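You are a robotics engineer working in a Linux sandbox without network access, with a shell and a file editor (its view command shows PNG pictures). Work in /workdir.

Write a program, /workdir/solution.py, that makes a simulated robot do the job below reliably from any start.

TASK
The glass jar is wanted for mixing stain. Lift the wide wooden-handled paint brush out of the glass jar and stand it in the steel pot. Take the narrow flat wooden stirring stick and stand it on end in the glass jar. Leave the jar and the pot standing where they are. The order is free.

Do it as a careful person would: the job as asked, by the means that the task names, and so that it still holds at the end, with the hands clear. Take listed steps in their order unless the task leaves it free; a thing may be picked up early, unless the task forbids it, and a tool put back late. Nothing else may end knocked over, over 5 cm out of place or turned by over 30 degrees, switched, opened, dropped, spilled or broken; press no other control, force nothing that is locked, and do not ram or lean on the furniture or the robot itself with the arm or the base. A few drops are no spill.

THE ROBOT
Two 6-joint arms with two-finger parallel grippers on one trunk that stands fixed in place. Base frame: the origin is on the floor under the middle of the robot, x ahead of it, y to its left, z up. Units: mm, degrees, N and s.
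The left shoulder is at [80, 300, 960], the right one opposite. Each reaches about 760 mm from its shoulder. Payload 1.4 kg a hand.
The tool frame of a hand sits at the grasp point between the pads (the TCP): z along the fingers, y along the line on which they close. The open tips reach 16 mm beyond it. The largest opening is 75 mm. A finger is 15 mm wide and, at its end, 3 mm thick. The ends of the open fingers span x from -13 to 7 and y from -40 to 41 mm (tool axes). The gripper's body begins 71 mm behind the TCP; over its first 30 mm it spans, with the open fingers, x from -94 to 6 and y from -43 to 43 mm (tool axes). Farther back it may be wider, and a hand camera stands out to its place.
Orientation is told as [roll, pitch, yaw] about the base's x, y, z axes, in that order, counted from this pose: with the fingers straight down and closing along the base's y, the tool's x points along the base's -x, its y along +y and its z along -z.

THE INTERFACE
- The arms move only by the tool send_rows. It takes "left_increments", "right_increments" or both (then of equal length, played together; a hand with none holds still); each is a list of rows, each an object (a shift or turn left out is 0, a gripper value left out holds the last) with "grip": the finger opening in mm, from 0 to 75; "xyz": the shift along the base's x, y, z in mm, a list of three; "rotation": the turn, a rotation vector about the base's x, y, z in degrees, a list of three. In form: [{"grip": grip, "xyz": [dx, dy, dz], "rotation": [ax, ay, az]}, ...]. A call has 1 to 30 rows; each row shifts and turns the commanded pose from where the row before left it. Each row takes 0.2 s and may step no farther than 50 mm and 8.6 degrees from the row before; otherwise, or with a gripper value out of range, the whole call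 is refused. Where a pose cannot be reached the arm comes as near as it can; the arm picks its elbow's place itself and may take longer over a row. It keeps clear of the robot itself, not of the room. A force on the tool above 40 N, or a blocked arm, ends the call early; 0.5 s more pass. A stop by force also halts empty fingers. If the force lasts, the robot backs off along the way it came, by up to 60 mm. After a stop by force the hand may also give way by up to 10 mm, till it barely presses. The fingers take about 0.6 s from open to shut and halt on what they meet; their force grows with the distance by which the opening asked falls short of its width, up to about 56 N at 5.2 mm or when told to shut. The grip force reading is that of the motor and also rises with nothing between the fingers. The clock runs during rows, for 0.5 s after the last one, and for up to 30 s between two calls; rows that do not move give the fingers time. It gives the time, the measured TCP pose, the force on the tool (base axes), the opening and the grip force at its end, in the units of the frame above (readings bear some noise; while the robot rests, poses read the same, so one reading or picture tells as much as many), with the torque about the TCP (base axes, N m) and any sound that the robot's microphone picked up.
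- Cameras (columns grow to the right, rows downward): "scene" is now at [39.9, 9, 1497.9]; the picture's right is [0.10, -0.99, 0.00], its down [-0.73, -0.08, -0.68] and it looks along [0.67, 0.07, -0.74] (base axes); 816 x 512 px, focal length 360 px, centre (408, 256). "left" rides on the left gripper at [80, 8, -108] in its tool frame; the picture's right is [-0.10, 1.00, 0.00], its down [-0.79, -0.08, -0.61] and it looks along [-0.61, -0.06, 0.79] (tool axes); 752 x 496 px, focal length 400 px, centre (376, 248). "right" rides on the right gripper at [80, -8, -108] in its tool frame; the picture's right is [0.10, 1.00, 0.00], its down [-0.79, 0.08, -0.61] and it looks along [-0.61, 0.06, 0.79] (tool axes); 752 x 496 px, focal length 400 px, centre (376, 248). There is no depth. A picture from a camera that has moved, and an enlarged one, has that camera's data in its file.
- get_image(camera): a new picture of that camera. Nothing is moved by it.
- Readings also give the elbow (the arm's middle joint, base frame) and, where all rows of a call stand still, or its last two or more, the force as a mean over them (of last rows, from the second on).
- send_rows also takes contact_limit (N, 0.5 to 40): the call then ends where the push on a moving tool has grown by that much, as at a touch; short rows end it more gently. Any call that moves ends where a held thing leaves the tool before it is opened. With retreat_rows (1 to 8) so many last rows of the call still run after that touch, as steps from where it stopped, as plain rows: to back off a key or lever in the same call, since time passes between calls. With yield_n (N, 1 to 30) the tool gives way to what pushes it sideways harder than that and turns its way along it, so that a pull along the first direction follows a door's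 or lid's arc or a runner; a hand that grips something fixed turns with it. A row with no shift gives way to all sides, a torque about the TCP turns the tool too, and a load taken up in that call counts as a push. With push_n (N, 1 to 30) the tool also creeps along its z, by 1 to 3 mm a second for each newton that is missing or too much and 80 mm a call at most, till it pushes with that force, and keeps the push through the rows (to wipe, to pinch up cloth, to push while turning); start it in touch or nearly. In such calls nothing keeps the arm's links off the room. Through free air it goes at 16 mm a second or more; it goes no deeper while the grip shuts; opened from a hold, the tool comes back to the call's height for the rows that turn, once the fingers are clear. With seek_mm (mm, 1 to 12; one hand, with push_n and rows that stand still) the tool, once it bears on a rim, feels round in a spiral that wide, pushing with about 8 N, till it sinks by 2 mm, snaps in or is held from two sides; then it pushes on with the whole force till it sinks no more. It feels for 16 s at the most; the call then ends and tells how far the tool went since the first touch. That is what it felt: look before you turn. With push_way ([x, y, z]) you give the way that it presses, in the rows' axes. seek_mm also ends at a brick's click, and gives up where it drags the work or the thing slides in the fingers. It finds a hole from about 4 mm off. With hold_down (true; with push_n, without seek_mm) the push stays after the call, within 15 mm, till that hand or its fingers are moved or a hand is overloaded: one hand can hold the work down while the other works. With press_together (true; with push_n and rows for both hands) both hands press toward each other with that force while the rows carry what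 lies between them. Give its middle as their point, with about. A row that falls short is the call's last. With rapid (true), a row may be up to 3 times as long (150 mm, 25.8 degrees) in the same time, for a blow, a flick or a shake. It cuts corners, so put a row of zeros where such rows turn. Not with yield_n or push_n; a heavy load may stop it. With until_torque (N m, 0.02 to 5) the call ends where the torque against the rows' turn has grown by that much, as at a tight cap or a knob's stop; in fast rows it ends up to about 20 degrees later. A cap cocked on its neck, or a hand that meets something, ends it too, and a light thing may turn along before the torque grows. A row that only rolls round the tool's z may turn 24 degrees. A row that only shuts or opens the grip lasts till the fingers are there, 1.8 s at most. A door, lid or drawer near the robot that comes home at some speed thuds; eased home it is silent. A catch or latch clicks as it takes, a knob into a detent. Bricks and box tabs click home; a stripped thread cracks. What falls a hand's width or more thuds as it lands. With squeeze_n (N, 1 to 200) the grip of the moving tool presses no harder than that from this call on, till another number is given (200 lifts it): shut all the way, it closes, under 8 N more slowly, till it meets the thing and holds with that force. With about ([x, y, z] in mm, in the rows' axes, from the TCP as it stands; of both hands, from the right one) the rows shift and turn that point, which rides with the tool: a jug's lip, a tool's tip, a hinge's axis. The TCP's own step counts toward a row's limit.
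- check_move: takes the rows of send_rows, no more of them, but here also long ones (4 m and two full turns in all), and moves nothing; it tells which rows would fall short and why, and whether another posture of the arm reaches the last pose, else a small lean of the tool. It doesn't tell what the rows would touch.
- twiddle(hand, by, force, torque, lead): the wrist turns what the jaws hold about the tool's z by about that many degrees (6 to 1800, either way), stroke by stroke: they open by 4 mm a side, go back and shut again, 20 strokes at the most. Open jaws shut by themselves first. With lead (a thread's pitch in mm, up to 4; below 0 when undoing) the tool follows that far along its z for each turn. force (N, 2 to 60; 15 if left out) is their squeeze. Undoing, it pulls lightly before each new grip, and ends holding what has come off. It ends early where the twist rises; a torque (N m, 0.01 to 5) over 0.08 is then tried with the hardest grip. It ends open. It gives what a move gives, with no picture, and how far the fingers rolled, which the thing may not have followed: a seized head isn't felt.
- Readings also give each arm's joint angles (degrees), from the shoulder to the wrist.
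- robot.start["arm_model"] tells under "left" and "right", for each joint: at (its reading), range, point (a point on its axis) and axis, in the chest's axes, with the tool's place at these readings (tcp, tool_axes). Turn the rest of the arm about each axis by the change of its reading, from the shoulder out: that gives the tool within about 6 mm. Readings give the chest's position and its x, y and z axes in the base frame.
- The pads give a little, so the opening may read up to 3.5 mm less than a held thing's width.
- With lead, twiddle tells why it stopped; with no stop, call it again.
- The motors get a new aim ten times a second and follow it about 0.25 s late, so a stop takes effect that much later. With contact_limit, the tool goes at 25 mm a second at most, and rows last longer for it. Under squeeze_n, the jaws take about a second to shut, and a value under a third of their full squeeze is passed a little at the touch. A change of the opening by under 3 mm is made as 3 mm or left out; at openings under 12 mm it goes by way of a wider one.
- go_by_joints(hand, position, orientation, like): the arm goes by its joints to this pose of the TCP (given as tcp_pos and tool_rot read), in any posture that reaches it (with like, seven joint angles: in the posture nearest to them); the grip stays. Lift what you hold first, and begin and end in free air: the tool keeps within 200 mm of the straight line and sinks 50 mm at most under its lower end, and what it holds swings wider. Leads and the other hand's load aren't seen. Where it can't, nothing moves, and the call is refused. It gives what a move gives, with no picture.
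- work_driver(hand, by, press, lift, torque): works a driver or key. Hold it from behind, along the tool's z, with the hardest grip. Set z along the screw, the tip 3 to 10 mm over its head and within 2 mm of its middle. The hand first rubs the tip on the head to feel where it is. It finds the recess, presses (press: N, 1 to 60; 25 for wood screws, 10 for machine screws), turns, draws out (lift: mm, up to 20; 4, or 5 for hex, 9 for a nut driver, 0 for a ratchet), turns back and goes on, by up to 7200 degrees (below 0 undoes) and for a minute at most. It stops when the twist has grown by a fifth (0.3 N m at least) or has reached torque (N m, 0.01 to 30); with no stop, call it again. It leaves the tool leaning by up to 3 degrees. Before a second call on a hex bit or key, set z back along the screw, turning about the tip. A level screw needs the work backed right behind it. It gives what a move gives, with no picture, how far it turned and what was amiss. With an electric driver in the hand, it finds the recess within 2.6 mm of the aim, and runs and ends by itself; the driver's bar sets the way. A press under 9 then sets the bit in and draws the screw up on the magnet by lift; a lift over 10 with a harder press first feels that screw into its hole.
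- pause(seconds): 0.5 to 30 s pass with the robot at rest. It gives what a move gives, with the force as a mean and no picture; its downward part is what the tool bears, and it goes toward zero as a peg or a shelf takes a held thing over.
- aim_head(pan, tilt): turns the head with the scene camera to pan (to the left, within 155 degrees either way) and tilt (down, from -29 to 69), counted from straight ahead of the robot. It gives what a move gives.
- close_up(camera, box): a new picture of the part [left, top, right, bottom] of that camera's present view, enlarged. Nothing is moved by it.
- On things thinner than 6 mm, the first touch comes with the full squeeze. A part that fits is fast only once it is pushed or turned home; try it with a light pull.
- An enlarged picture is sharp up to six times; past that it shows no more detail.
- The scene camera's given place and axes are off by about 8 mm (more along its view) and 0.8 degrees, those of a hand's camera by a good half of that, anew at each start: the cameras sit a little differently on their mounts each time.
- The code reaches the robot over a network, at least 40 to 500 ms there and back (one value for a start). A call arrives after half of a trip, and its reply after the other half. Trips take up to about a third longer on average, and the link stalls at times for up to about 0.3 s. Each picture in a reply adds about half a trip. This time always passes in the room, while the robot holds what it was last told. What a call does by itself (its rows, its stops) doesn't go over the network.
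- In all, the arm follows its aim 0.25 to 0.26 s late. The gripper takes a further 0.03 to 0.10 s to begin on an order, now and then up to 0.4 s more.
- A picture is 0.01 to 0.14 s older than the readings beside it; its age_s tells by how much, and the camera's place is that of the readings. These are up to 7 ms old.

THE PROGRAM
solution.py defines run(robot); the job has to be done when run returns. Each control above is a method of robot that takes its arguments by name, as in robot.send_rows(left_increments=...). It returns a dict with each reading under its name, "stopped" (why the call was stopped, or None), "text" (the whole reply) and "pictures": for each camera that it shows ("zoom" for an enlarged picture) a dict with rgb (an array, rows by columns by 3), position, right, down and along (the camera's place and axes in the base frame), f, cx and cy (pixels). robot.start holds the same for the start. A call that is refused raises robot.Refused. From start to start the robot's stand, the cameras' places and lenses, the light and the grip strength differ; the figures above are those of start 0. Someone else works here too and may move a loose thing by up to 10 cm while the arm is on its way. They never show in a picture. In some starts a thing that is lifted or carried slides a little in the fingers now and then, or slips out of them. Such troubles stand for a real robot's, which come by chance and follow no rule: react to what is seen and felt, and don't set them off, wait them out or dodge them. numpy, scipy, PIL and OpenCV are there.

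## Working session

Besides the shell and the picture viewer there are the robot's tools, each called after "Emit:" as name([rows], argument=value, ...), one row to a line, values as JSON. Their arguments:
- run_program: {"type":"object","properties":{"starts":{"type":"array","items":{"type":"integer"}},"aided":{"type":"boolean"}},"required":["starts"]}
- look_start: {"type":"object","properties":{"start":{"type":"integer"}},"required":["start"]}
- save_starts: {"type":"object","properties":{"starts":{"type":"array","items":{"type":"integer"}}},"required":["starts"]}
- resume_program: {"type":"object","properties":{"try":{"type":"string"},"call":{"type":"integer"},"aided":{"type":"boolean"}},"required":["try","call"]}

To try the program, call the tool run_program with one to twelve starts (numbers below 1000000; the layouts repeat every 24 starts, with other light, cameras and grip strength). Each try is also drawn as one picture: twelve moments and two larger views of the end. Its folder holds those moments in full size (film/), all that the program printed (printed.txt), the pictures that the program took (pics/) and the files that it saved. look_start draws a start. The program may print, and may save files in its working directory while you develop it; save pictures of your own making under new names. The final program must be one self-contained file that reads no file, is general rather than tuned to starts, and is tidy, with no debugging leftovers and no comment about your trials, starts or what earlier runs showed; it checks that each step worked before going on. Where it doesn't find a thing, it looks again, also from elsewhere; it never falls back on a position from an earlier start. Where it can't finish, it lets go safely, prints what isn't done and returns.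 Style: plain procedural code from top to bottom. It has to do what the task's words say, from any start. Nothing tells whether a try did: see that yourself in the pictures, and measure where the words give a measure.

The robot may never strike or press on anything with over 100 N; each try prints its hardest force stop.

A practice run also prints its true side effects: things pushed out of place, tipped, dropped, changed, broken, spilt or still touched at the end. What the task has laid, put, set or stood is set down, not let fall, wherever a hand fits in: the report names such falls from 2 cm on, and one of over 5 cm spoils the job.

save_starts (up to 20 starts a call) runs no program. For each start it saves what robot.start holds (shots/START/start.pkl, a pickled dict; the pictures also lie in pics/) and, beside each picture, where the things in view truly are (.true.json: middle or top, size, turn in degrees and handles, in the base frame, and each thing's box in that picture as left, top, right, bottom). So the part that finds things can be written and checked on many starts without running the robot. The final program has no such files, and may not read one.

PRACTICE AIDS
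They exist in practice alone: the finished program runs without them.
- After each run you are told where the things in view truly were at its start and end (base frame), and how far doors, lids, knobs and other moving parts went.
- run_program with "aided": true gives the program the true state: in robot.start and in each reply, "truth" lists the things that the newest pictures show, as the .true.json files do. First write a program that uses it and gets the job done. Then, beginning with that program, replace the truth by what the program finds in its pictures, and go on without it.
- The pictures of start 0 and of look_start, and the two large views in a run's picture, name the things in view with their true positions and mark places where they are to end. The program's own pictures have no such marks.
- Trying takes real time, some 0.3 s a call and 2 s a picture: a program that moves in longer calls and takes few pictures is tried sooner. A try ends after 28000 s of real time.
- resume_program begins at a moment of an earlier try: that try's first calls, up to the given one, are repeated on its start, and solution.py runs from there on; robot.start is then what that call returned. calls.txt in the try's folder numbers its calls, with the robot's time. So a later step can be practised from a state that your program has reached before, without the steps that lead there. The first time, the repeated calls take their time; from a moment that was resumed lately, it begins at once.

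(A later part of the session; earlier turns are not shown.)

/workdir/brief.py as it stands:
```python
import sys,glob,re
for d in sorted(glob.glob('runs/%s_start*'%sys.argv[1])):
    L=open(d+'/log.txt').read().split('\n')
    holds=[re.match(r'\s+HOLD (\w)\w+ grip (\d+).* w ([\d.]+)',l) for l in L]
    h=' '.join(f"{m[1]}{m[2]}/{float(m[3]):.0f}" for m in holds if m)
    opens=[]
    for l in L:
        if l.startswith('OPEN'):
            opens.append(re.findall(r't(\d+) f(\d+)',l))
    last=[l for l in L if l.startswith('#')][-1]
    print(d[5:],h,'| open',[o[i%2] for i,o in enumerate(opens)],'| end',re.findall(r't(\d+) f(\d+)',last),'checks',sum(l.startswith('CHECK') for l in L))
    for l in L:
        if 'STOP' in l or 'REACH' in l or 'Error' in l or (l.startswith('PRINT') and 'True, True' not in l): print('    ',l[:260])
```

```bash
cd /workdir && python3 brief.py 016; ls runs | tail -30; grep -n "STOP" -B12 -A30 runs/016_start28/log.txt | cut -c1-230
```

```text
016_start28 s194/22 s195/22 s194/22 b153/20 s194/22 s193/22 b150/21 b188/14 b190/14 b188/14 b187/14 s194/22 s195/22 | open [('4', '854'), ('6', '854')] | end [('9', '853'), ('9', '854')] checks 3
     #44 69.4 advance>fetch>lift_clear>carry r [658, 80, 1096] F[0, 0, 0] w0.0 | brush [634, 77, 959] y-75 t1 f854 stick [598, 270, 1139] y-94 t4 f1014 [650, 80] [650, -80] STOP stopped in row 14 (right hand): the held thing left the tool; the commanded pose is now
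     PRINT setback: stopped in row 14 (right hand): the held thing left the tool; the commanded pose is now the measured one
016_start29 s192/22 s193/22 s191/22 b151/21 b150/21 b149/21 b149/21 s192/22 s193/22 | open [('2', '854'), ('9', '854')] | end [('0', '854'), ('12', '854')] checks 2
016_start30 s193/22 s195/22 s193/22 b149/22 b149/22 b149/22 b149/22 s194/22 | open [('2', '854'), ('7', '854')] | end [('10', '853'), ('15', '854')] checks 2
016_start31 s195/22 s199/22 s197/22 b154/21 b154/21 b154/21 b154/21 s198/22 | open [('1', '854'), ('7', '854')] | end [('0', '854'), ('10', '854')] checks 2
016_start32 s194/22 s196/22 s194/22 b152/20 b154/21 b153/21 b153/21 s196/22 | open [('2', '854'), ('8', '854')] | end [('0', '854'), ('9', '854')] checks 2
016_start33 s196/22 s197/22 s197/22 b151/21 b151/21 b151/21 b151/21 s200/22 | open [('2', '854'), ('6', '854')] | end [('0', '854'), ('9', '854')] checks 2
016_start34 s195/22 s197/22 s196/22 b153/20 b154/21 b154/21 b155/21 s197/22 s199/22 | open [('2', '854'), ('8', '854')] | end [('0', '854'), ('26', '854')] checks 2
016_start35 s194/22 s196/22 s195/22 b150/21 b151/21 b151/21 b151/21 s197/22 | open [('3', '854'), ('7', '854')] | end [('10', '853'), ('10', '854')] checks 2
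016_start36 s192/22 s194/22 s192/22 b154/22 b151/22 b151/22 s193/22 s194/22 | open [('2', '854'), ('9', '854')] | end [('0', '854'), ('10', '854')] checks 2
016_start37 s194/22 s196/22 s194/22 b148/22 b148/22 b147/22 b147/22 s197/22 | open [('1', '854'), ('6', '854')] | end [('11', '853'), ('8', '854')] checks 2
016_start38 s193/22 s196/22 s194/22 b146/22 b148/22 b148/22 s195/22 s197/22 | open [('2', '854'), ('8', '854')] | end [('0', '854'), ('10', '854')] checks 2
016_start39 s199/22 s200/22 s199/22 b154/21 b154/21 b154/21 b154/21 s200/22 | open [('3', '854'), ('8', '854')] | end [('0', '854'), ('13', '854')] checks 2
011_start16
011_start9
012_start10
013_start10
014_start13
014_start17
014_start18
014_start19
014_start20
014_start21
014_start22
014_start23
015_start13
015_start17
015_start24
015_start25
015_start26
015_start27
016_start28
016_start29
016_start30
016_start31
016_start32
016_start33
016_start34
016_start35
016_start36
016_start37
016_start38
016_start39
36-CHECK advance>fetch>choose_grasp>can_reach every row is in reach
37-#34 54.2 advance>fetch>take r [497, 72, 1054] F[-4, -4, 1] w75.0 | brush [650, 80, 959] y-90 t0 f854 stick [598, 269, 1138] y-94 t4 f1013 [650, 80] [650, -80] 
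38-#35 56.0 advance>fetch>take r [572, 81, 1007] F[-7, -8, 0] w75.0 | brush [650, 80, 959] y-90 t0 f854 stick [598, 269, 1139] y-94 t4 f1013 [650, 80] [650, -80] 
39-   fit16 pic17 advance>fetch>take>fit_near>fit_thing [2.6, -3.1, 28.9, 0.5, -0.6, 2.3] 0.97 (0.8s)
40-#37 59.4 advance>fetch>take r [653, 78, 1006] F[-9, -7, 0] w75.0 | brush [650, 80, 959] y-90 t0 f854 stick [598, 269, 1139] y-94 t4 f1014 [650, 80] [650, -80] 
41-#38 60.4 advance>fetch>take r [654, 78, 1003] F[-2, -2, 1] w75.0 | brush [650, 80, 959] y-90 t0 f854 stick [598, 269, 1139] y-94 t4 f1014 [650, 80] [650, -80] 
42-   fit17 pic18 advance>fetch>take>fit_near>fit_thing [0.1, -0.2, -7.0, -0.4, -1.3, 0.4] 0.91 (0.7s)
43-#40 62.6 advance>fetch>take r [678, 77, 1004] F[-10, -7, 0] w75.0 | brush [650, 80, 959] y-90 t0 f854 stick [598, 269, 1139] y-94 t4 f1014 [650, 80] [650, -80] 
44-   fit18 pic19 advance>fetch>take>fit_near>fit_thing [0.6, 0.1, -3.1, -1.1, 1.9, -0.1] 0.90 (0.8s)
45-#42 65.0 advance>fetch>take>set_grip r [678, 78, 1004] F[-6, -4, 0] w20.4 | brush [650, 79, 959] y-90 t0 f854 stick [598, 269, 1139] y-94 t4 f1014 [650, 80] [650, -80] 
46-   fit19 pic20 advance>fetch>lift_clear>look_at_hold>look_at_hold>fit_held>fit_near>fit_thing [0.1, -1.3, -1.2, -1.0, 0.2, 0.4] 0.84 (0.5s)
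47-   HOLD brush grip 153 at [0, 0, -12] axis [0, 1] w 20.4 footz 854 |  brush [650, 79, 959] y-90 t0 f854 stick [598, 269, 1139] y-94 t4 f1014 [650, 80] [650, -80]
48:#44 69.4 advance>fetch>lift_clear>carry r [658, 80, 1096] F[0, 0, 0] w0.0 | brush [634, 77, 959] y-75 t1 f854 stick [598, 270, 1139] y-94 t4 f1014 [650, 80] [650, -80] STOP stopped in row 14 (right hand): the held thing left th
49-PRINT setback: stopped in row 14 (right hand): the held thing left the tool; the commanded pose is now the measured one
50-   fit20 pic21 regroup>lift_clear>look_at_hold>look_at_hold>fit_held>fit_near>fit_thing [0.0, -0.1, 0.2, 0.1, 0.2, 0.2] 0.96 (0.4s)
51-   HOLD stick grip 194 at [0, 0, -8] axis [0, 1] w 21.9 footz 1013 |  brush [636, 78, 959] y-75 t0 f854 stick [598, 270, 1139] y-94 t4 f1014 [650, 80] [650, -80]
52-#47 72.1 regroup>wait_aside>carry l [604, 272, 1221] F[-5, 0, -2] w21.9 | brush [636, 78, 959] y-75 t0 f854 stick [601, 269, 1139] y-94 t4 f1014 [650, 80] [650, -80] 
53-   fit21 pic22 regroup>wait_aside>look_at_hold>look_at_hold>fit_held>fit_near>fit_thing [0.0, 0.0, 0.2, 0.0, 0.2, -0.1] 0.99 (0.3s)
54-   HOLD stick grip 193 at [0, 0, -8] axis [0, 1] w 21.9 footz 1013 |  brush [636, 78, 959] y-75 t0 f854 stick [601, 269, 1139] y-94 t4 f1014 [650, 80] [650, -80]
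55-#49 74.0 regroup>set_grip r [658, 80, 1096] F[0, 0, -1] w74.7 | brush [636, 78, 959] y-75 t0 f854 stick [601, 269, 1139] y-94 t4 f1014 [650, 80] [650, -80] 
56-#50 75.8 regroup>rest r [596, 52, 1110] F[4, 4, 0] w74.7 | brush [636, 78, 959] y-75 t0 f854 stick [601, 269, 1139] y-94 t4 f1014 [650, 80] [650, -80] 
57-#51 77.5 regroup>rest r [497, 54, 1115] F[5, 4, 1] w74.7 | brush [636, 78, 959] y-75 t0 f854 stick [601, 269, 1139] y-94 t4 f1014 [650, 80] [650, -80] 
58-#52 80.8 regroup>rest r [398, -303, 1088] F[2, -1, 4] w74.7 | brush [636, 78, 959] y-75 t0 f854 stick [601, 269, 1139] y-94 t4 f1014 [650, 80] [650, -80] 
59-   fit22 pic24 regroup>find_vessels>fit_vessel [57.9, -99.2, -0.0] 0.82 (1.0s)
60-   fit23 pic25 regroup>find_vessels>fit_vessel [3.9, -0.4, -4.7] 0.79 (0.2s)
61-   fit24 pic25 regroup>find_vessels>fit_vessel [60.0, 60.7, -0.0] 0.75 (1.0s)
62-   fit25 pic26 regroup>find_vessels>fit_vessel [-3.1, -0.2, 1.5] 0.79 (0.2s)
63-   fit26 pic27 advance>locate>look_into>look_at_vessel>fit_vessel [4.7, 0.3, 0.0] 0.76 (0.2s)
64-   fit27 pic27 advance>locate>look_into>fit_standing>fit_thing [-14.4, -1.8, -14.8, -2.4, 16.1] 0.82 (3.0s)
65-CHECK advance>fetch>choose_grasp>can_reach every row is in reach
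66-#60 91.6 advance>fetch>take r [501, 56, 1051] F[-4, -3, 1] w74.7 | brush [636, 78, 959] y-75 t0 f854 stick [602, 270, 1138] y-94 t4 f1013 [650, 80] [650, -80] 
67-#61 93.2 advance>fetch>take r [563, 62, 1001] F[-6, -5, 1] w74.7 | brush [636, 78, 959] y-75 t0 f854 stick [602, 270, 1138] y-94 t4 f1013 [650, 80] [650, -80] 
68-#62 94.2 advance>fetch>take r [566, 59, 1006] F[-4, -3, 0] w74.7 | brush [636, 78, 959] y-75 t0 f854 stick [602, 270, 1138] y-94 t4 f1013 [650, 80] [650, -80] 
69-   fit28 pic28 advance>fetch>take>fit_near>fit_thing [6.6, -6.4, 20.6, 0.4, 0.3, 2.8] 0.98 (0.9s)
70-#64 97.4 advance>fetch>take r [636, 69, 1006] F[-6, -5, 0] w74.7 | brush [636, 78, 959] y-75 t0 f854 stick [602, 270, 1138] y-94 t4 f1013 [650, 80] [650, -80] 
71-#65 98.6 advance>fetch>take r [636, 73, 1001] F[-5, -3, 0] w74.7 | brush [636, 78, 959] y-75 t0 f854 stick [602, 270, 1138] y-94 t4 f1013 [650, 80] [650, -80] 
72-   fit29 pic29 advance>fetch>take>fit_near>fit_thing [-1.1, 0.8, -3.8, -0.3, -1.5, 0.6] 0.94 (0.9s)
73-#67 101.1 advance>fetch>take r [662, 80, 1002] F[-10, -7, 0] w74.7 | brush [636, 78, 959] y-75 t0 f854 stick [602, 270, 1138] y-94 t4 f1013 [650, 80] [650, -80] 
74-#68 102.1 advance>fetch>take r [662, 80, 1004] F[2, 0, 2] w74.7 | brush [636, 78, 959] y-75 t0 f854 stick [602, 270, 1138] y-94 t4 f1013 [650, 80] [650, -80] 
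75-#69 103.1 advance>fetch>take r [662, 79, 1000] F[-1, 0, 3] w74.7 | brush [636, 78, 959] y-75 t0 f854 stick [602, 270, 1138] y-94 t4 f1013 [650, 80] [650, -80] 
76-   fit30 pic30 advance>fetch>take>fit_near>fit_thing [-0.6, 0.3, -3.3, 0.4, 1.7, -0.2] 0.89 (0.9s)
77-#71 105.5 advance>fetch>take>set_grip r [662, 79, 1000] F[0, -1, 2] w21.3 | brush [636, 78, 959] y-75 t0 f854 stick [602, 270, 1138] y-94 t4 f1013 [650, 80] [650, -80] 
78-   fit31 pic31 advance>fetch>lift_clear>look_at_hold>look_at_hold>fit_held>fit_near>fit_thing [-0.3, 0.0, -0.0, -1.1, -0.0, 0.0] 0.87 (0.7s)
```

```bash
cd /workdir && cat mont.py && ls shots/0 shots/0/pics | head -20 && python3 mont.py 2 816 shots/0/pics/*scene.png shots/1/pics/*scene.png shots/2/pics/*scene.png shots/3/pics/*scene.png; cat kin.py
```

```text
import sys
from PIL import Image,ImageDraw
def mont(files,out='m.png',cols=3,w=544):
    h=w*512//816
    M=Image.new('RGB',(w*cols,h*((len(files)+cols-1)//cols)))
    for i,f in enumerate(files):
        im=(Image.open(f) if isinstance(f,str) else Image.fromarray(f)).convert('RGB'); im.thumbnail((w,h),Image.LANCZOS)
        if isinstance(f,str): ImageDraw.Draw(im).text((3,3),f.replace('runs/','').replace('pics/',''),fill=(255,255,0))
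        M.paste(im,(i%cols*w,i//cols*h))
    M.save(out)
if __name__=='__main__': mont(sys.argv[3:],cols=int(sys.argv[1]),w=int(sys.argv[2]))
shots/0:
pics
start.pkl

shots/0/pics:
000_left.json
000_left.png
000_left.true.json
000_right.json
000_right.png
000_right.true.json
000_scene.json
000_scene.png
000_scene.true.json
import numpy as np,pickle
from scipy.spatial.transform import Rotation as Rot
from scipy.optimize import least_squares
st=pickle.load(open('shots/0/start.pkl','rb'))
def fk(side,q):
    m=st['arm_model'][side]
    R=np.eye(3);t=np.zeros(3)
    for i in range(7):
        a=np.array(m['axis'][i]);p=np.array(m['point'][i])
        Ri=Rot.from_rotvec(a*np.radians(q[i]-m['at'][i])).as_matrix()
        t=t+R@(p-Ri@p);R=R@Ri
    return R@m['tcp']+t+[0,0,960],R@np.array(m['tool_axes']).T
def handR(az,pitch):
    a,p=np.radians([az,pitch])
    z=np.array([np.cos(p)*np.cos(a),np.cos(p)*np.sin(a),-np.sin(p)]);y=np.array([-np.sin(a),np.cos(a),0])
    return np.c_[np.cross(y,z),y,z]
def ik(side,P,R,q0=None):
    m=st['arm_model'][side];rg=np.array(m['range']);idx=[0,1,3,4,5,6]
    lo=rg[idx,0].copy();lo[2]=14
    def f(x):
        q=np.zeros(7);q[idx]=x;p,r=fk(side,q)
        return np.r_[p-P,Rot.from_matrix(r@R.T).as_rotvec()*300]
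    s=least_squares(f,[10,20,80,0,90,0] if q0 is None else q0,bounds=(lo,rg[idx,1]))
    return s.x,np.linalg.norm(s.fun)
if __name__=='__main__':
    print(fk('left',[6.1, -9.6, 0.0, 132.0, -1.1, 70.0, -12.4])[0])
    for P in [(650,-80,1160),(650,80,1160),(700,-100,1160),(750,-80,1160),(550,-80,1160),(550,80,1160)]:
        for pitch in (-20,-10,0,10,20,30):
            az=np.degrees(np.arctan2(P[1]-300,P[0]-60))
            o=[]
            for a in (az,0):
                q,e=ik('left',np.array(P),handR(a,pitch));o+=[q.round().astype(int),round(e)]
            print(P,pitch,*o)
```

View /workdir/m.png

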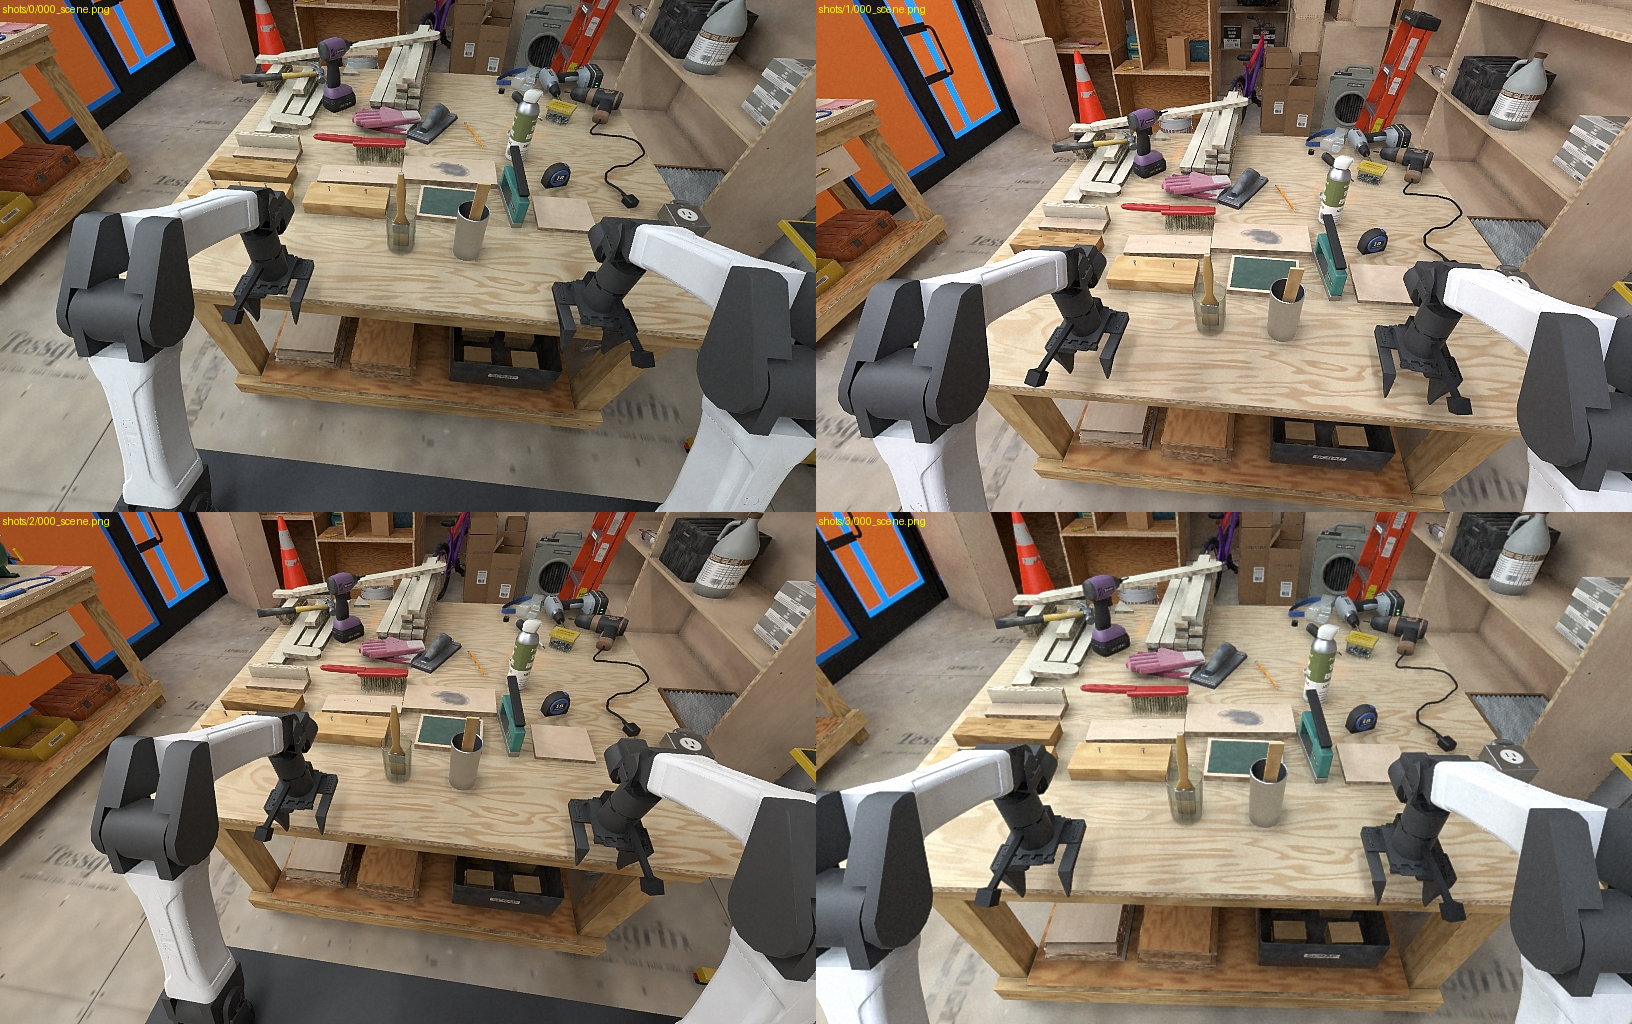

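Emit:
run_program(starts=[40,41,42,43,44,45,46,47,48,49,50,51], aided=true)

```text
start 40: the program ran to its end; ended at 171 s after 112 calls; force stops 0; side effects: none; picture: runs/017_start40/film.png
truly, at the start (base frame, mm): stain brush middle [650.0, 80.0, 959.0], turned -90.0 degrees; stick pot middle [650.0, -80.0, 915.0], turned -90.0 degrees; stir stick middle [625.0, -80.0, 975.0], turned -90.0 degrees; brush jar middle [650.0, 80.0, 905.0], turned -90.0 degrees; toe kick block middle [785.0, 240.0, 869.0], turned -90.0 degrees; drawer liner panel middle [810.0, -340.0, 856.0], turned -90.0 degrees; staple gun middle [830.0, -200.0, 894.0], turned -82.0 degrees; wall cleat middle [775.0, 530.0, 869.0], turned -88.0 degrees
truly, at the end (base frame, mm): stain brush middle [650.0, -76.0, 959.0], turned -68.0 degrees; stick pot middle [650.0, -80.0, 915.0], turned -90.0 degrees; stir stick middle [620.0, 88.0, 967.0], turned -105.0 degrees; brush jar middle [650.0, 80.0, 905.0], turned -90.0 degrees
truly, parts that move: staple gun lever turns from 0 (shut) to 19 (open) degrees: -0 at the start, -0 to -0 on the way, -0 at the end; nail slides from 0 (shut) to 14 (open) mm: 0 at the start, 0 to 0 on the way, 0 at the end
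done: [True, True]

start 41: the program ran to its end; ended at 158 s after 120 calls; force stops 0; side effects: none; picture: runs/017_start41/film.png
truly, at the start (base frame, mm): stain brush middle [550.0, 80.0, 959.0], turned -90.0 degrees; stick pot middle [550.0, -80.0, 915.0], turned -90.0 degrees; stir stick middle [525.0, -80.0, 975.0], turned -90.0 degrees; brush jar middle [550.0, 80.0, 905.0], turned -90.0 degrees; toe kick block middle [685.0, 240.0, 869.0], turned -90.0 degrees; drawer liner panel middle [710.0, -340.0, 856.0], turned -90.0 degrees; staple gun middle [730.0, -200.0, 894.0], turned -82.0 degrees; staple gun lever middle [729.0, -200.0, 967.0], turned to -0.0 degrees (shut 0.0, open 19.0); wall cleat middle [675.0, 530.0, 869.0], turned -88.0 degrees; screw middle [683.0, 530.0, 900.0], slid to 0.0 (shut 0.0, open 16.0); felted display panel middle [710.0, -40.0, 859.0], turned -92.0 degrees; shelf pin rail middle [810.0, 230.0, 859.0], turned -87.0 degrees
truly, at the end (base frame, mm): stain brush middle [532.0, -86.0, 958.0], turned -74.0 degrees; stick pot middle [550.0, -80.0, 915.0], turned -90.0 degrees; stir stick middle [524.0, 97.0, 967.0], turned -120.0 degrees; brush jar middle [550.0, 80.0, 905.0], turned -90.0 degrees; nail middle [695.0, 290.0, 898.0], slid to 0.0 (shut 0.0, open 14.0); toe kick block middle [685.0, 240.0, 869.0], turned -90.0 degrees; nail middle [695.0, 190.0, 898.0], slid to 0.0 (shut 0.0, open 14.0); staple gun lever middle [729.0, -200.0, 967.0], turned to -0.0 degrees (shut 0.0, open 19.0); staple gun middle [730.0, -200.0, 894.0], turned -82.0 degrees; drawer liner panel middle [710.0, -340.0, 856.0], turned -90.0 degrees; wall cleat middle [675.0, 530.0, 869.0], turned -88.0 degrees
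truly, parts that move: staple gun lever turns from 0 (shut) to 19 (open) degrees: -0 at the start, -0 to -0 on the way, -0 at the end; screw slides from 0 (shut) to 16 (open) mm: 0 at the start, 0 to 0 on the way, 0 at the end; nail slides from 0 (shut) to 14 (open) mm: 0 at the start, 0 to 0 on the way, 0 at the end
done: [True, True]

start 42: the program ran to its end; ended at 153 s after 111 calls; force stops 0; side effects: none; picture: runs/017_start42/film.png
truly, at the start (base frame, mm): stain brush middle [600.0, 130.0, 959.0], turned -90.0 degrees; stick pot middle [600.0, -30.0, 915.0], turned -90.0 degrees; stir stick middle [575.0, -30.0, 975.0], turned -90.0 degrees; brush jar middle [600.0, 130.0, 905.0], turned -90.0 degrees; toe kick block middle [735.0, 290.0, 869.0], turned -90.0 degrees; drawer liner panel middle [760.0, -290.0, 856.0], turned -90.0 degrees; staple gun middle [780.0, -150.0, 894.0], turned -82.0 degrees; staple gun lever middle [779.0, -150.0, 967.0], turned to -0.0 degrees (shut 0.0, open 19.0); wall cleat middle [725.0, 580.0, 869.0], turned -88.0 degrees
truly, at the end (base frame, mm): stain brush middle [604.0, -30.0, 959.0], turned -61.0 degrees; stick pot middle [600.0, -30.0, 915.0], turned -90.0 degrees; stir stick middle [571.0, 141.0, 975.0], turned -109.0 degrees; brush jar middle [600.0, 130.0, 905.0], turned -90.0 degrees; nail middle [745.0, 340.0, 898.0], slid to 0.0 (shut 0.0, open 14.0); nail middle [745.0, 240.0, 898.0], slid to 0.0 (shut 0.0, open 14.0); drawer liner panel middle [760.0, -290.0, 856.0], turned -90.0 degrees; toe kick block middle [735.0, 290.0, 869.0], turned -90.0 degrees; staple gun lever middle [779.0, -150.0, 967.0], turned to -0.0 degrees (shut 0.0, open 19.0); staple gun middle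 [780.0, -150.0, 894.0], turned -82.0 degrees
truly, parts that move: staple gun lever turns from 0 (shut) to 19 (open) degrees: -0 at the start, -0 to -0 on the way, -0 at the end; nail slides from 0 (shut) to 14 (open) mm: 0 at the start, 0 to 0 on the way, 0 at the end; spray adhesive button slides from 0 (shut) to 3 (open) mm: -0 at the start, -0 to -0 on the way, -0 at the end
done: [True, True]

start 43: the program ran to its end; ended at 194 s after 120 calls; force stops 0; side effects: none; picture: runs/017_start43/film.png
truly, at the start (base frame, mm): stain brush middle [600.0, 80.0, 959.0], turned -90.0 degrees; stick pot middle [600.0, -80.0, 915.0], turned -90.0 degrees; stir stick middle [575.0, -80.0, 975.0], turned -90.0 degrees; brush jar middle [600.0, 80.0, 905.0], turned -90.0 degrees; toe kick block middle [735.0, 240.0, 869.0], turned -90.0 degrees; drawer liner panel middle [760.0, -340.0, 856.0], turned -90.0 degrees; staple gun middle [780.0, -200.0, 894.0], turned -82.0 degrees; wall cleat middle [725.0, 530.0, 869.0], turned -88.0 degrees; staple gun lever middle [779.0, -200.0, 967.0], turned to -0.0 degrees (shut 0.0, open 19.0); felted display panel middle [760.0, -40.0, 859.0], turned -92.0 degrees
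truly, at the end (base frame, mm): stain brush middle [605.0, -78.0, 959.0], turned -65.0 degrees; stick pot middle [600.0, -80.0, 915.0], turned -90.0 degrees; stir stick middle [571.0, 90.0, 977.0], turned -109.0 degrees; brush jar middle [600.0, 80.0, 905.0], turned -90.0 degrees; nail middle [745.0, 290.0, 898.0], slid to 0.0 (shut 0.0, open 14.0); toe kick block middle [735.0, 240.0, 869.0], turned -90.0 degrees; staple gun lever middle [779.0, -200.0, 967.0], turned to -0.0 degrees (shut 0.0, open 19.0); nail middle [745.0, 190.0, 898.0], slid to 0.0 (shut 0.0, open 14.0); staple gun middle [780.0, -200.0, 894.0], turned -82.0 degrees; drawer liner panel middle [760.0, -340.0, 856.0], turned -90.0 degrees
truly, parts that move: staple gun lever turns from 0 (shut) to 19 (open) degrees: -0 at the start, -0 to -0 on the way, -0 at the end; nail slides from 0 (shut) to 14 (open) mm: 0 at the start, 0 to 0 on the way, 0 at the end
done: [True, True]

start 44: the program ran to its end; ended at 164 s after 125 calls; force stops 0; side effects: none; picture: runs/017_start44/film.png
truly, at the start (base frame, mm): stain brush middle [650.0, 80.0, 959.0], turned -90.0 degrees; stick pot middle [650.0, -80.0, 915.0], turned -90.0 degrees; stir stick middle [625.0, -80.0, 975.0], turned -90.0 degrees; brush jar middle [650.0, 80.0, 905.0], turned -90.0 degrees; toe kick block middle [785.0, 240.0, 869.0], turned -90.0 degrees; drawer liner panel middle [810.0, -340.0, 856.0], turned -90.0 degrees; staple gun middle [830.0, -200.0, 894.0], turned -82.0 degrees; wall cleat middle [775.0, 530.0, 869.0], turned -88.0 degrees
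truly, at the end (base frame, mm): stain brush middle [666.0, -69.0, 958.0], turned -60.0 degrees; stick pot middle [650.0, -80.0, 915.0], turned -90.0 degrees; stir stick middle [623.0, 91.0, 978.0], turned -113.0 degrees; brush jar middle [650.0, 80.0, 905.0], turned -90.0 degrees; nail middle [795.0, 290.0, 898.0], slid to 0.0 (shut 0.0, open 14.0); toe kick block middle [785.0, 240.0, 869.0], turned -90.0 degrees; nail middle [795.0, 190.0, 898.0], slid to 0.0 (shut 0.0, open 14.0); staple gun lever middle [829.0, -200.0, 967.0], turned to -0.0 degrees (shut 0.0, open 19.0)
truly, parts that move: staple gun lever turns from 0 (shut) to 19 (open) degrees: -0 at the start, -0 to -0 on the way, -0 at the end; nail slides from 0 (shut) to 14 (open) mm: 0 at the start, 0 to 0 on the way, 0 at the end
done: [True, True]

start 45: the program ran to its end; ended at 152 s after 109 calls; force stops 0; side effects: none; picture: runs/017_start45/film.png
truly, at the start (base frame, mm): stain brush middle [550.0, 80.0, 959.0], turned -90.0 degrees; stick pot middle [550.0, -80.0, 915.0], turned -90.0 degrees; stir stick middle [525.0, -80.0, 975.0], turned -90.0 degrees; brush jar middle [550.0, 80.0, 905.0], turned -90.0 degrees; toe kick block middle [685.0, 240.0, 869.0], turned -90.0 degrees; drawer liner panel middle [710.0, -340.0, 856.0], turned -90.0 degrees; staple gun middle [730.0, -200.0, 894.0], turned -82.0 degrees; staple gun lever middle [729.0, -200.0, 967.0], turned to -0.0 degrees (shut 0.0, open 19.0); wall cleat middle [675.0, 530.0, 869.0], turned -88.0 degrees; felted display panel middle [710.0, -40.0, 859.0], turned -92.0 degrees; shelf pin rail middle [810.0, 230.0, 859.0], turned -87.0 degrees
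truly, at the end (base frame, mm): stain brush middle [539.0, -93.0, 957.0], turned -53.0 degrees; stick pot middle [553.0, -82.0, 915.0], turned -86.0 degrees; stir stick middle [515.0, 93.0, 976.0], turned -109.0 degrees; brush jar middle [544.0, 82.0, 905.0], turned -80.0 degrees; staple gun lever middle [729.0, -200.0, 967.0], turned to -0.0 degrees (shut 0.0, open 19.0); staple gun middle [730.0, -200.0, 894.0], turned -82.0 degrees; drawer liner panel middle [710.0, -340.0, 856.0], turned -90.0 degrees; nail middle [695.0, 290.0, 898.0], slid to 0.0 (shut 0.0, open 14.0); toe kick block middle [685.0, 240.0, 869.0], turned -90.0 degrees; nail middle [695.0, 190.0, 898.0], slid to 0.0 (shut 0.0, open 14.0); wall cleat middle [675.0, 530.0, 869.0], turned -88.0 degrees; felted display panel middle [710.0, -40.0, 859.0], turned -92.0 degrees
truly, parts that move: staple gun lever turns from 0 (shut) to 19 (open) degrees: -0 at the start, -0 to -0 on the way, -0 at the end; nail slides from 0 (shut) to 14 (open) mm: 0 at the start, 0 to 0 on the way, 0 at the end; spray adhesive button slides from 0 (shut) to 3 (open) mm: -0 at the start, -0 to -0 on the way, -0 at the end
done: [True, True]

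start 46: the program ran to its end; ended at 167 s after 118 calls; force stops 0; side effects: none; picture: runs/017_start46/film.png
truly, at the start (base frame, mm): stain brush middle [600.0, 130.0, 959.0], turned -90.0 degrees; stick pot middle [600.0, -30.0, 915.0], turned -90.0 degrees; stir stick middle [575.0, -30.0, 975.0], turned -90.0 degrees; brush jar middle [600.0, 130.0, 905.0], turned -90.0 degrees; toe kick block middle [735.0, 290.0, 869.0], turned -90.0 degrees; drawer liner panel middle [760.0, -290.0, 856.0], turned -90.0 degrees; staple gun middle [780.0, -150.0, 894.0], turned -82.0 degrees; staple gun lever middle [779.0, -150.0, 967.0], turned to -0.0 degrees (shut 0.0, open 19.0); wall cleat middle [725.0, 580.0, 869.0], turned -88.0 degrees
truly, at the end (base frame, mm): stain brush middle [586.0, -42.0, 958.0], turned -54.0 degrees; stick pot middle [600.0, -30.0, 915.0], turned -90.0 degrees; stir stick middle [573.0, 143.0, 979.0], turned -112.0 degrees; brush jar middle [600.0, 130.0, 905.0], turned -89.0 degrees; nail middle [745.0, 340.0, 898.0], slid to 0.0 (shut 0.0, open 14.0); toe kick block middle [735.0, 290.0, 869.0], turned -90.0 degrees; nail middle [745.0, 240.0, 898.0], slid to 0.0 (shut 0.0, open 14.0); drawer liner panel middle [760.0, -290.0, 856.0], turned -90.0 degrees; staple gun lever middle [779.0, -150.0, 967.0], turned to -0.0 degrees (shut 0.0, open 19.0); staple gun middle [780.0, -150.0, 894.0], turned -82.0 degrees
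truly, parts that move: staple gun lever turns from 0 (shut) to 19 (open) degrees: -0 at the start, -0 to -0 on the way, -0 at the end; nail slides from 0 (shut) to 14 (open) mm: 0 at the start, 0 to 0 on the way, 0 at the end
done: [True, True]

start 47: the program ran to its end; ended at 153 s after 115 calls; force stops 0; side effects: none; picture: runs/017_start47/film.png
truly, at the start (base frame, mm): stain brush middle [600.0, 80.0, 959.0], turned -90.0 degrees; stick pot middle [600.0, -80.0, 915.0], turned -90.0 degrees; stir stick middle [575.0, -80.0, 975.0], turned -90.0 degrees; brush jar middle [600.0, 80.0, 905.0], turned -90.0 degrees; toe kick block middle [735.0, 240.0, 869.0], turned -90.0 degrees; drawer liner panel middle [760.0, -340.0, 856.0], turned -90.0 degrees; staple gun middle [780.0, -200.0, 894.0], turned -82.0 degrees; wall cleat middle [725.0, 530.0, 869.0], turned -88.0 degrees; staple gun lever middle [779.0, -200.0, 967.0], turned to -0.0 degrees (shut 0.0, open 19.0); felted display panel middle [760.0, -40.0, 859.0], turned -92.0 degrees
truly, at the end (base frame, mm): stain brush middle [603.0, -77.0, 959.0], turned -66.0 degrees; stick pot middle [600.0, -80.0, 915.0], turned -90.0 degrees; stir stick middle [574.0, 91.0, 979.0], turned -112.0 degrees; brush jar middle [600.0, 80.0, 905.0], turned -89.0 degrees; nail middle [745.0, 290.0, 898.0], slid to 0.0 (shut 0.0, open 14.0); toe kick block middle [735.0, 240.0, 869.0], turned -90.0 degrees; nail middle [745.0, 190.0, 898.0], slid to 0.0 (shut 0.0, open 14.0); staple gun lever middle [779.0, -200.0, 967.0], turned to -0.0 degrees (shut 0.0, open 19.0); staple gun middle [780.0, -200.0, 894.0], turned -82.0 degrees; drawer liner panel middle [760.0, -340.0, 856.0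], turned -90.0 degrees; wall cleat middle [725.0, 530.0, 869.0], turned -88.0 degrees
truly, parts that move: staple gun lever turns from 0 (shut) to 19 (open) degrees: -0 at the start, -0 to -0 on the way, -0 at the end; nail slides from 0 (shut) to 14 (open) mm: 0 at the start, 0 to 0 on the way, 0 at the end
done: [True, True]

start 48: the program ran to its end; ended at 161 s after 119 calls; force stops 0; side effects: none; picture: runs/017_start48/film.png
truly, at the start (base frame, mm): stain brush middle [650.0, 80.0, 959.0], turned -90.0 degrees; stick pot middle [650.0, -80.0, 915.0], turned -90.0 degrees; stir stick middle [625.0, -80.0, 975.0], turned -90.0 degrees; brush jar middle [650.0, 80.0, 905.0], turned -90.0 degrees; toe kick block middle [785.0, 240.0, 869.0], turned -90.0 degrees; drawer liner panel middle [810.0, -340.0, 856.0], turned -90.0 degrees; staple gun middle [830.0, -200.0, 894.0], turned -82.0 degrees; wall cleat middle [775.0, 530.0, 869.0], turned -88.0 degrees
truly, at the end (base frame, mm): stain brush middle [649.0, -79.0, 959.0], turned -68.0 degrees; stick pot middle [650.0, -80.0, 915.0], turned -90.0 degrees; stir stick middle [623.0, 92.0, 979.0], turned -109.0 degrees; brush jar middle [650.0, 82.0, 905.0], turned -87.0 degrees; nail middle [795.0, 290.0, 898.0], slid to 0.0 (shut 0.0, open 14.0); toe kick block middle [785.0, 240.0, 869.0], turned -90.0 degrees; nail middle [795.0, 190.0, 898.0], slid to 0.0 (shut 0.0, open 14.0)
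truly, parts that move: staple gun lever turns from 0 (shut) to 19 (open) degrees: -0 at the start, -0 to -0 on the way, -0 at the end; nail slides from 0 (shut) to 14 (open) mm: 0 at the start, 0 to 0 on the way, 0 at the end
done: [True, True]

start 49: the program ran to its end; ended at 207 s after 149 calls; force stops 0; side effects: none; picture: runs/017_start49/film.png
truly, at the start (base frame, mm): stain brush middle [550.0, 80.0, 959.0], turned -90.0 degrees; stick pot middle [550.0, -80.0, 915.0], turned -90.0 degrees; stir stick middle [525.0, -80.0, 975.0], turned -90.0 degrees; brush jar middle [550.0, 80.0, 905.0], turned -90.0 degrees; toe kick block middle [685.0, 240.0, 869.0], turned -90.0 degrees; drawer liner panel middle [710.0, -340.0, 856.0], turned -90.0 degrees; staple gun middle [730.0, -200.0, 894.0], turned -82.0 degrees; staple gun lever middle [729.0, -200.0, 967.0], turned to -0.0 degrees (shut 0.0, open 19.0); wall cleat middle [675.0, 530.0, 869.0], turned -88.0 degrees; felted display panel middle [710.0, -40.0, 859.0], turned -92.0 degrees; shelf pin rail middle [810.0, 230.0, 859.0], turned -87.0 degrees; screw gun plug middle [780.0, -535.0, 853.0], turned 110.0 degrees
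truly, at the end (base frame, mm): stain brush middle [532.0, -86.0, 958.0], turned -71.0 degrees; stick pot middle [550.0, -80.0, 915.0], turned -90.0 degrees; stir stick middle [522.0, 89.0, 978.0], turned -110.0 degrees; brush jar middle [550.0, 79.0, 905.0], turned -91.0 degrees; staple gun lever middle [729.0, -200.0, 967.0], turned to -0.0 degrees (shut 0.0, open 19.0); nail middle [695.0, 290.0, 898.0], slid to 0.0 (shut 0.0, open 14.0); staple gun middle [730.0, -200.0, 894.0], turned -82.0 degrees; toe kick block middle [685.0, 240.0, 869.0], turned -90.0 degrees; drawer liner panel middle [710.0, -340.0, 856.0], turned -90.0 degrees; nail middle [695.0, 190.0, 898.0], slid to 0.0 (shut 0.0, open 14.0); wall cleat middle [675.0, 530.0, 869.0], turned -88.0 degrees; felted display panel middle [710.0, -40.0, 859.0], turned -92.0 degrees
truly, parts that move: staple gun lever turns from 0 (shut) to 19 (open) degrees: -0 at the start, -0 to -0 on the way, -0 at the end; nail slides from 0 (shut) to 14 (open) mm: 0 at the start, 0 to 0 on the way, 0 at the end
setback: stopped in row 14 (right hand): the held thing left the tool; the commanded pose is now the measured one
done: [True, True]

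start 50: the program ran to its end; ended at 183 s after 119 calls; force stops 0; side effects: none; picture: runs/017_start50/film.png
truly, at the start (base frame, mm): stain brush middle [600.0, 130.0, 959.0], turned -90.0 degrees; stick pot middle [600.0, -30.0, 915.0], turned -90.0 degrees; stir stick middle [575.0, -30.0, 975.0], turned -90.0 degrees; brush jar middle [600.0, 130.0, 905.0], turned -90.0 degrees; toe kick block middle [735.0, 290.0, 869.0], turned -90.0 degrees; drawer liner panel middle [760.0, -290.0, 856.0], turned -90.0 degrees; staple gun middle [780.0, -150.0, 894.0], turned -82.0 degrees; staple gun lever middle [779.0, -150.0, 967.0], turned to -0.0 degrees (shut 0.0, open 19.0); wall cleat middle [725.0, 580.0, 869.0], turned -88.0 degrees
truly, at the end (base frame, mm): stain brush middle [583.0, -39.0, 958.0], turned -54.0 degrees; stick pot middle [600.0, -30.0, 915.0], turned -90.0 degrees; stir stick middle [570.0, 138.0, 975.0], turned -106.0 degrees; brush jar middle [600.0, 130.0, 905.0], turned -90.0 degrees; nail middle [745.0, 340.0, 898.0], slid to 0.0 (shut 0.0, open 14.0); nail middle [745.0, 240.0, 898.0], slid to 0.0 (shut 0.0, open 14.0); toe kick block middle [735.0, 290.0, 869.0], turned -90.0 degrees
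truly, parts that move: staple gun lever turns from 0 (shut) to 19 (open) degrees: -0 at the start, -0 to -0 on the way, -0 at the end; nail slides from 0 (shut) to 14 (open) mm: 0 at the start, 0 to 0 on the way, 0 at the end
done: [True, True]

start 51: the program ran to its end; ended at 202 s after 142 calls; force stops 0; side effects: none; picture: runs/017_start51/film.png
truly, at the start (base frame, mm): stain brush middle [600.0, 80.0, 959.0], turned -90.0 degrees; stick pot middle [600.0, -80.0, 915.0], turned -90.0 degrees; stir stick middle [575.0, -80.0, 975.0], turned -90.0 degrees; brush jar middle [600.0, 80.0, 905.0], turned -90.0 degrees; toe kick block middle [735.0, 240.0, 869.0], turned -90.0 degrees; drawer liner panel middle [760.0, -340.0, 856.0], turned -90.0 degrees; staple gun middle [780.0, -200.0, 894.0], turned -82.0 degrees; wall cleat middle [725.0, 530.0, 869.0], turned -88.0 degrees; staple gun lever middle [779.0, -200.0, 967.0], turned to -0.0 degrees (shut 0.0, open 19.0); felted display panel middle [760.0, -40.0, 859.0], turned -92.0 degrees
truly, at the end (base frame, mm): stain brush middle [585.0, -88.0, 957.0], turned -67.0 degrees; stick pot middle [600.0, -80.0, 915.0], turned -90.0 degrees; stir stick middle [570.0, 91.0, 979.0], turned -110.0 degrees; brush jar middle [597.0, 80.0, 905.0], turned -92.0 degrees; nail middle [745.0, 290.0, 898.0], slid to 0.0 (shut 0.0, open 14.0); toe kick block middle [735.0, 240.0, 869.0], turned -90.0 degrees; nail middle [745.0, 190.0, 898.0], slid to 0.0 (shut 0.0, open 14.0); staple gun lever middle [779.0, -200.0, 967.0], turned to -0.0 degrees (shut 0.0, open 19.0); staple gun middle [780.0, -200.0, 894.0], turned -82.0 degrees; drawer liner panel middle [760.0, -340.0, 856.0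], turned -90.0 degrees; wall cleat middle [725.0, 530.0, 869.0], turned -88.0 degrees
truly, parts that move: staple gun lever turns from 0 (shut) to 19 (open) degrees: -0 at the start, -0 to -0 on the way, -0 at the end; nail slides from 0 (shut) to 14 (open) mm: 0 at the start, 0 to 0 on the way, 0 at the end; screw slides from 0 (shut) to 16 (open) mm: 0 at the start, 0 to 0 on the way, 0 at the end
setback: stopped in row 14 (right hand): the held thing left the tool; the commanded pose is now the measured one
done: [True, True]
```

```bash
cd /workdir && python3 brief.py 017 | cut -c1-220
```

```text
017_start40 s194/22 s197/22 s195/22 b145/22 b146/22 b146/22 b146/22 b146/22 s195/22 s195/22 | open [('1', '854'), ('5', '879')] | end [('0', '854'), ('26', '854')] checks 2
017_start41 s196/22 s196/22 s197/22 b147/22 b148/23 b147/23 b147/23 s196/22 s197/22 s197/22 | open [('4', '854'), ('6', '854')] | end [('10', '853'), ('26', '854')] checks 3
017_start42 s194/22 s195/22 s194/22 b154/21 b152/21 b152/21 s194/22 s194/22 | open [('2', '854'), ('10', '854')] | end [('0', '854'), ('16', '854')] checks 2
017_start43 s193/22 s194/22 s192/22 b155/21 b153/22 b153/22 b153/22 s193/22 | open [('1', '854'), ('6', '854')] | end [('0', '854'), ('11', '854')] checks 2
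017_start44 s197/22 s199/22 s198/22 b150/22 b150/22 b149/22 b150/22 s200/22 s200/22 | open [('3', '854'), ('6', '854')] | end [('9', '853'), ('7', '854')] checks 2
017_start45 s195/22 s195/22 s194/22 b151/22 b151/22 b151/22 b151/22 s194/22 s195/22 | open [('7', '854'), ('10', '854')] | end [('14', '853'), ('14', '854')] checks 2
017_start46 s196/22 s197/22 s197/22 b154/20 b181/15 b182/15 b181/15 b181/15 s200/22 s201/22 | open [('4', '854'), ('6', '854')] | end [('12', '853'), ('7', '854')] checks 2
017_start47 s196/22 s197/22 s194/22 b152/21 b153/21 b153/21 b153/21 s197/22 s198/22 | open [('2', '854'), ('6', '854')] | end [('0', '854'), ('6', '854')] checks 2
017_start48 s198/21 s200/21 s198/21 b155/20 b156/20 b156/20 b155/20 s200/21 s202/21 s203/21 | open [('2', '854'), ('4', '883')] | end [('0', '854'), ('7', '854')] checks 2
017_start49 s190/22 s190/22 s189/22 b158/20 s187/22 s186/22 b155/20 b155/20 b155/20 b155/20 s188/22 s190/22 | open [('2', '854'), ('7', '854')] | end [('11', '853'), ('9', '854')] checks 3
     #53 80.6 advance>fetch>lift_clear>carry r [524, 71, 1117] F[-1, 1, 0] w0.0 | brush [535, 68, 959] y-55 t4 f854 stick [498, 268, 1133] y-91 t4 f1008 [550, 80] [550, -80] STOP stopped in row 14 (right hand): the held 
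     PRINT setback: stopped in row 14 (right hand): the held thing left the tool; the commanded pose is now the measured one
017_start50 s192/22 s194/22 s194/22 b150/22 b150/22 b149/22 b149/22 s194/22 s194/22 | open [('5', '854'), ('9', '854')] | end [('10', '853'), ('15', '854')] checks 2
017_start51 s194/22 s195/22 s195/22 b152/21 s193/22 s192/22 b157/21 b155/21 b155/21 b155/21 s196/22 s199/22 | open [('3', '854'), ('4', '887')] | end [('14', '853'), ('8', '854')] checks 4
     #46 74.3 advance>fetch>lift_clear>carry r [602, 66, 1103] F[1, 1, 0] w0.0 | brush [617, 93, 954] y-57 t21 f852 stick [557, 270, 1138] y-94 t4 f1013 [600, 80] [600, -80] STOP stopped in row 14 (right hand): the held 
     PRINT setback: stopped in row 14 (right hand): the held thing left the tool; the commanded pose is now the measured one
```

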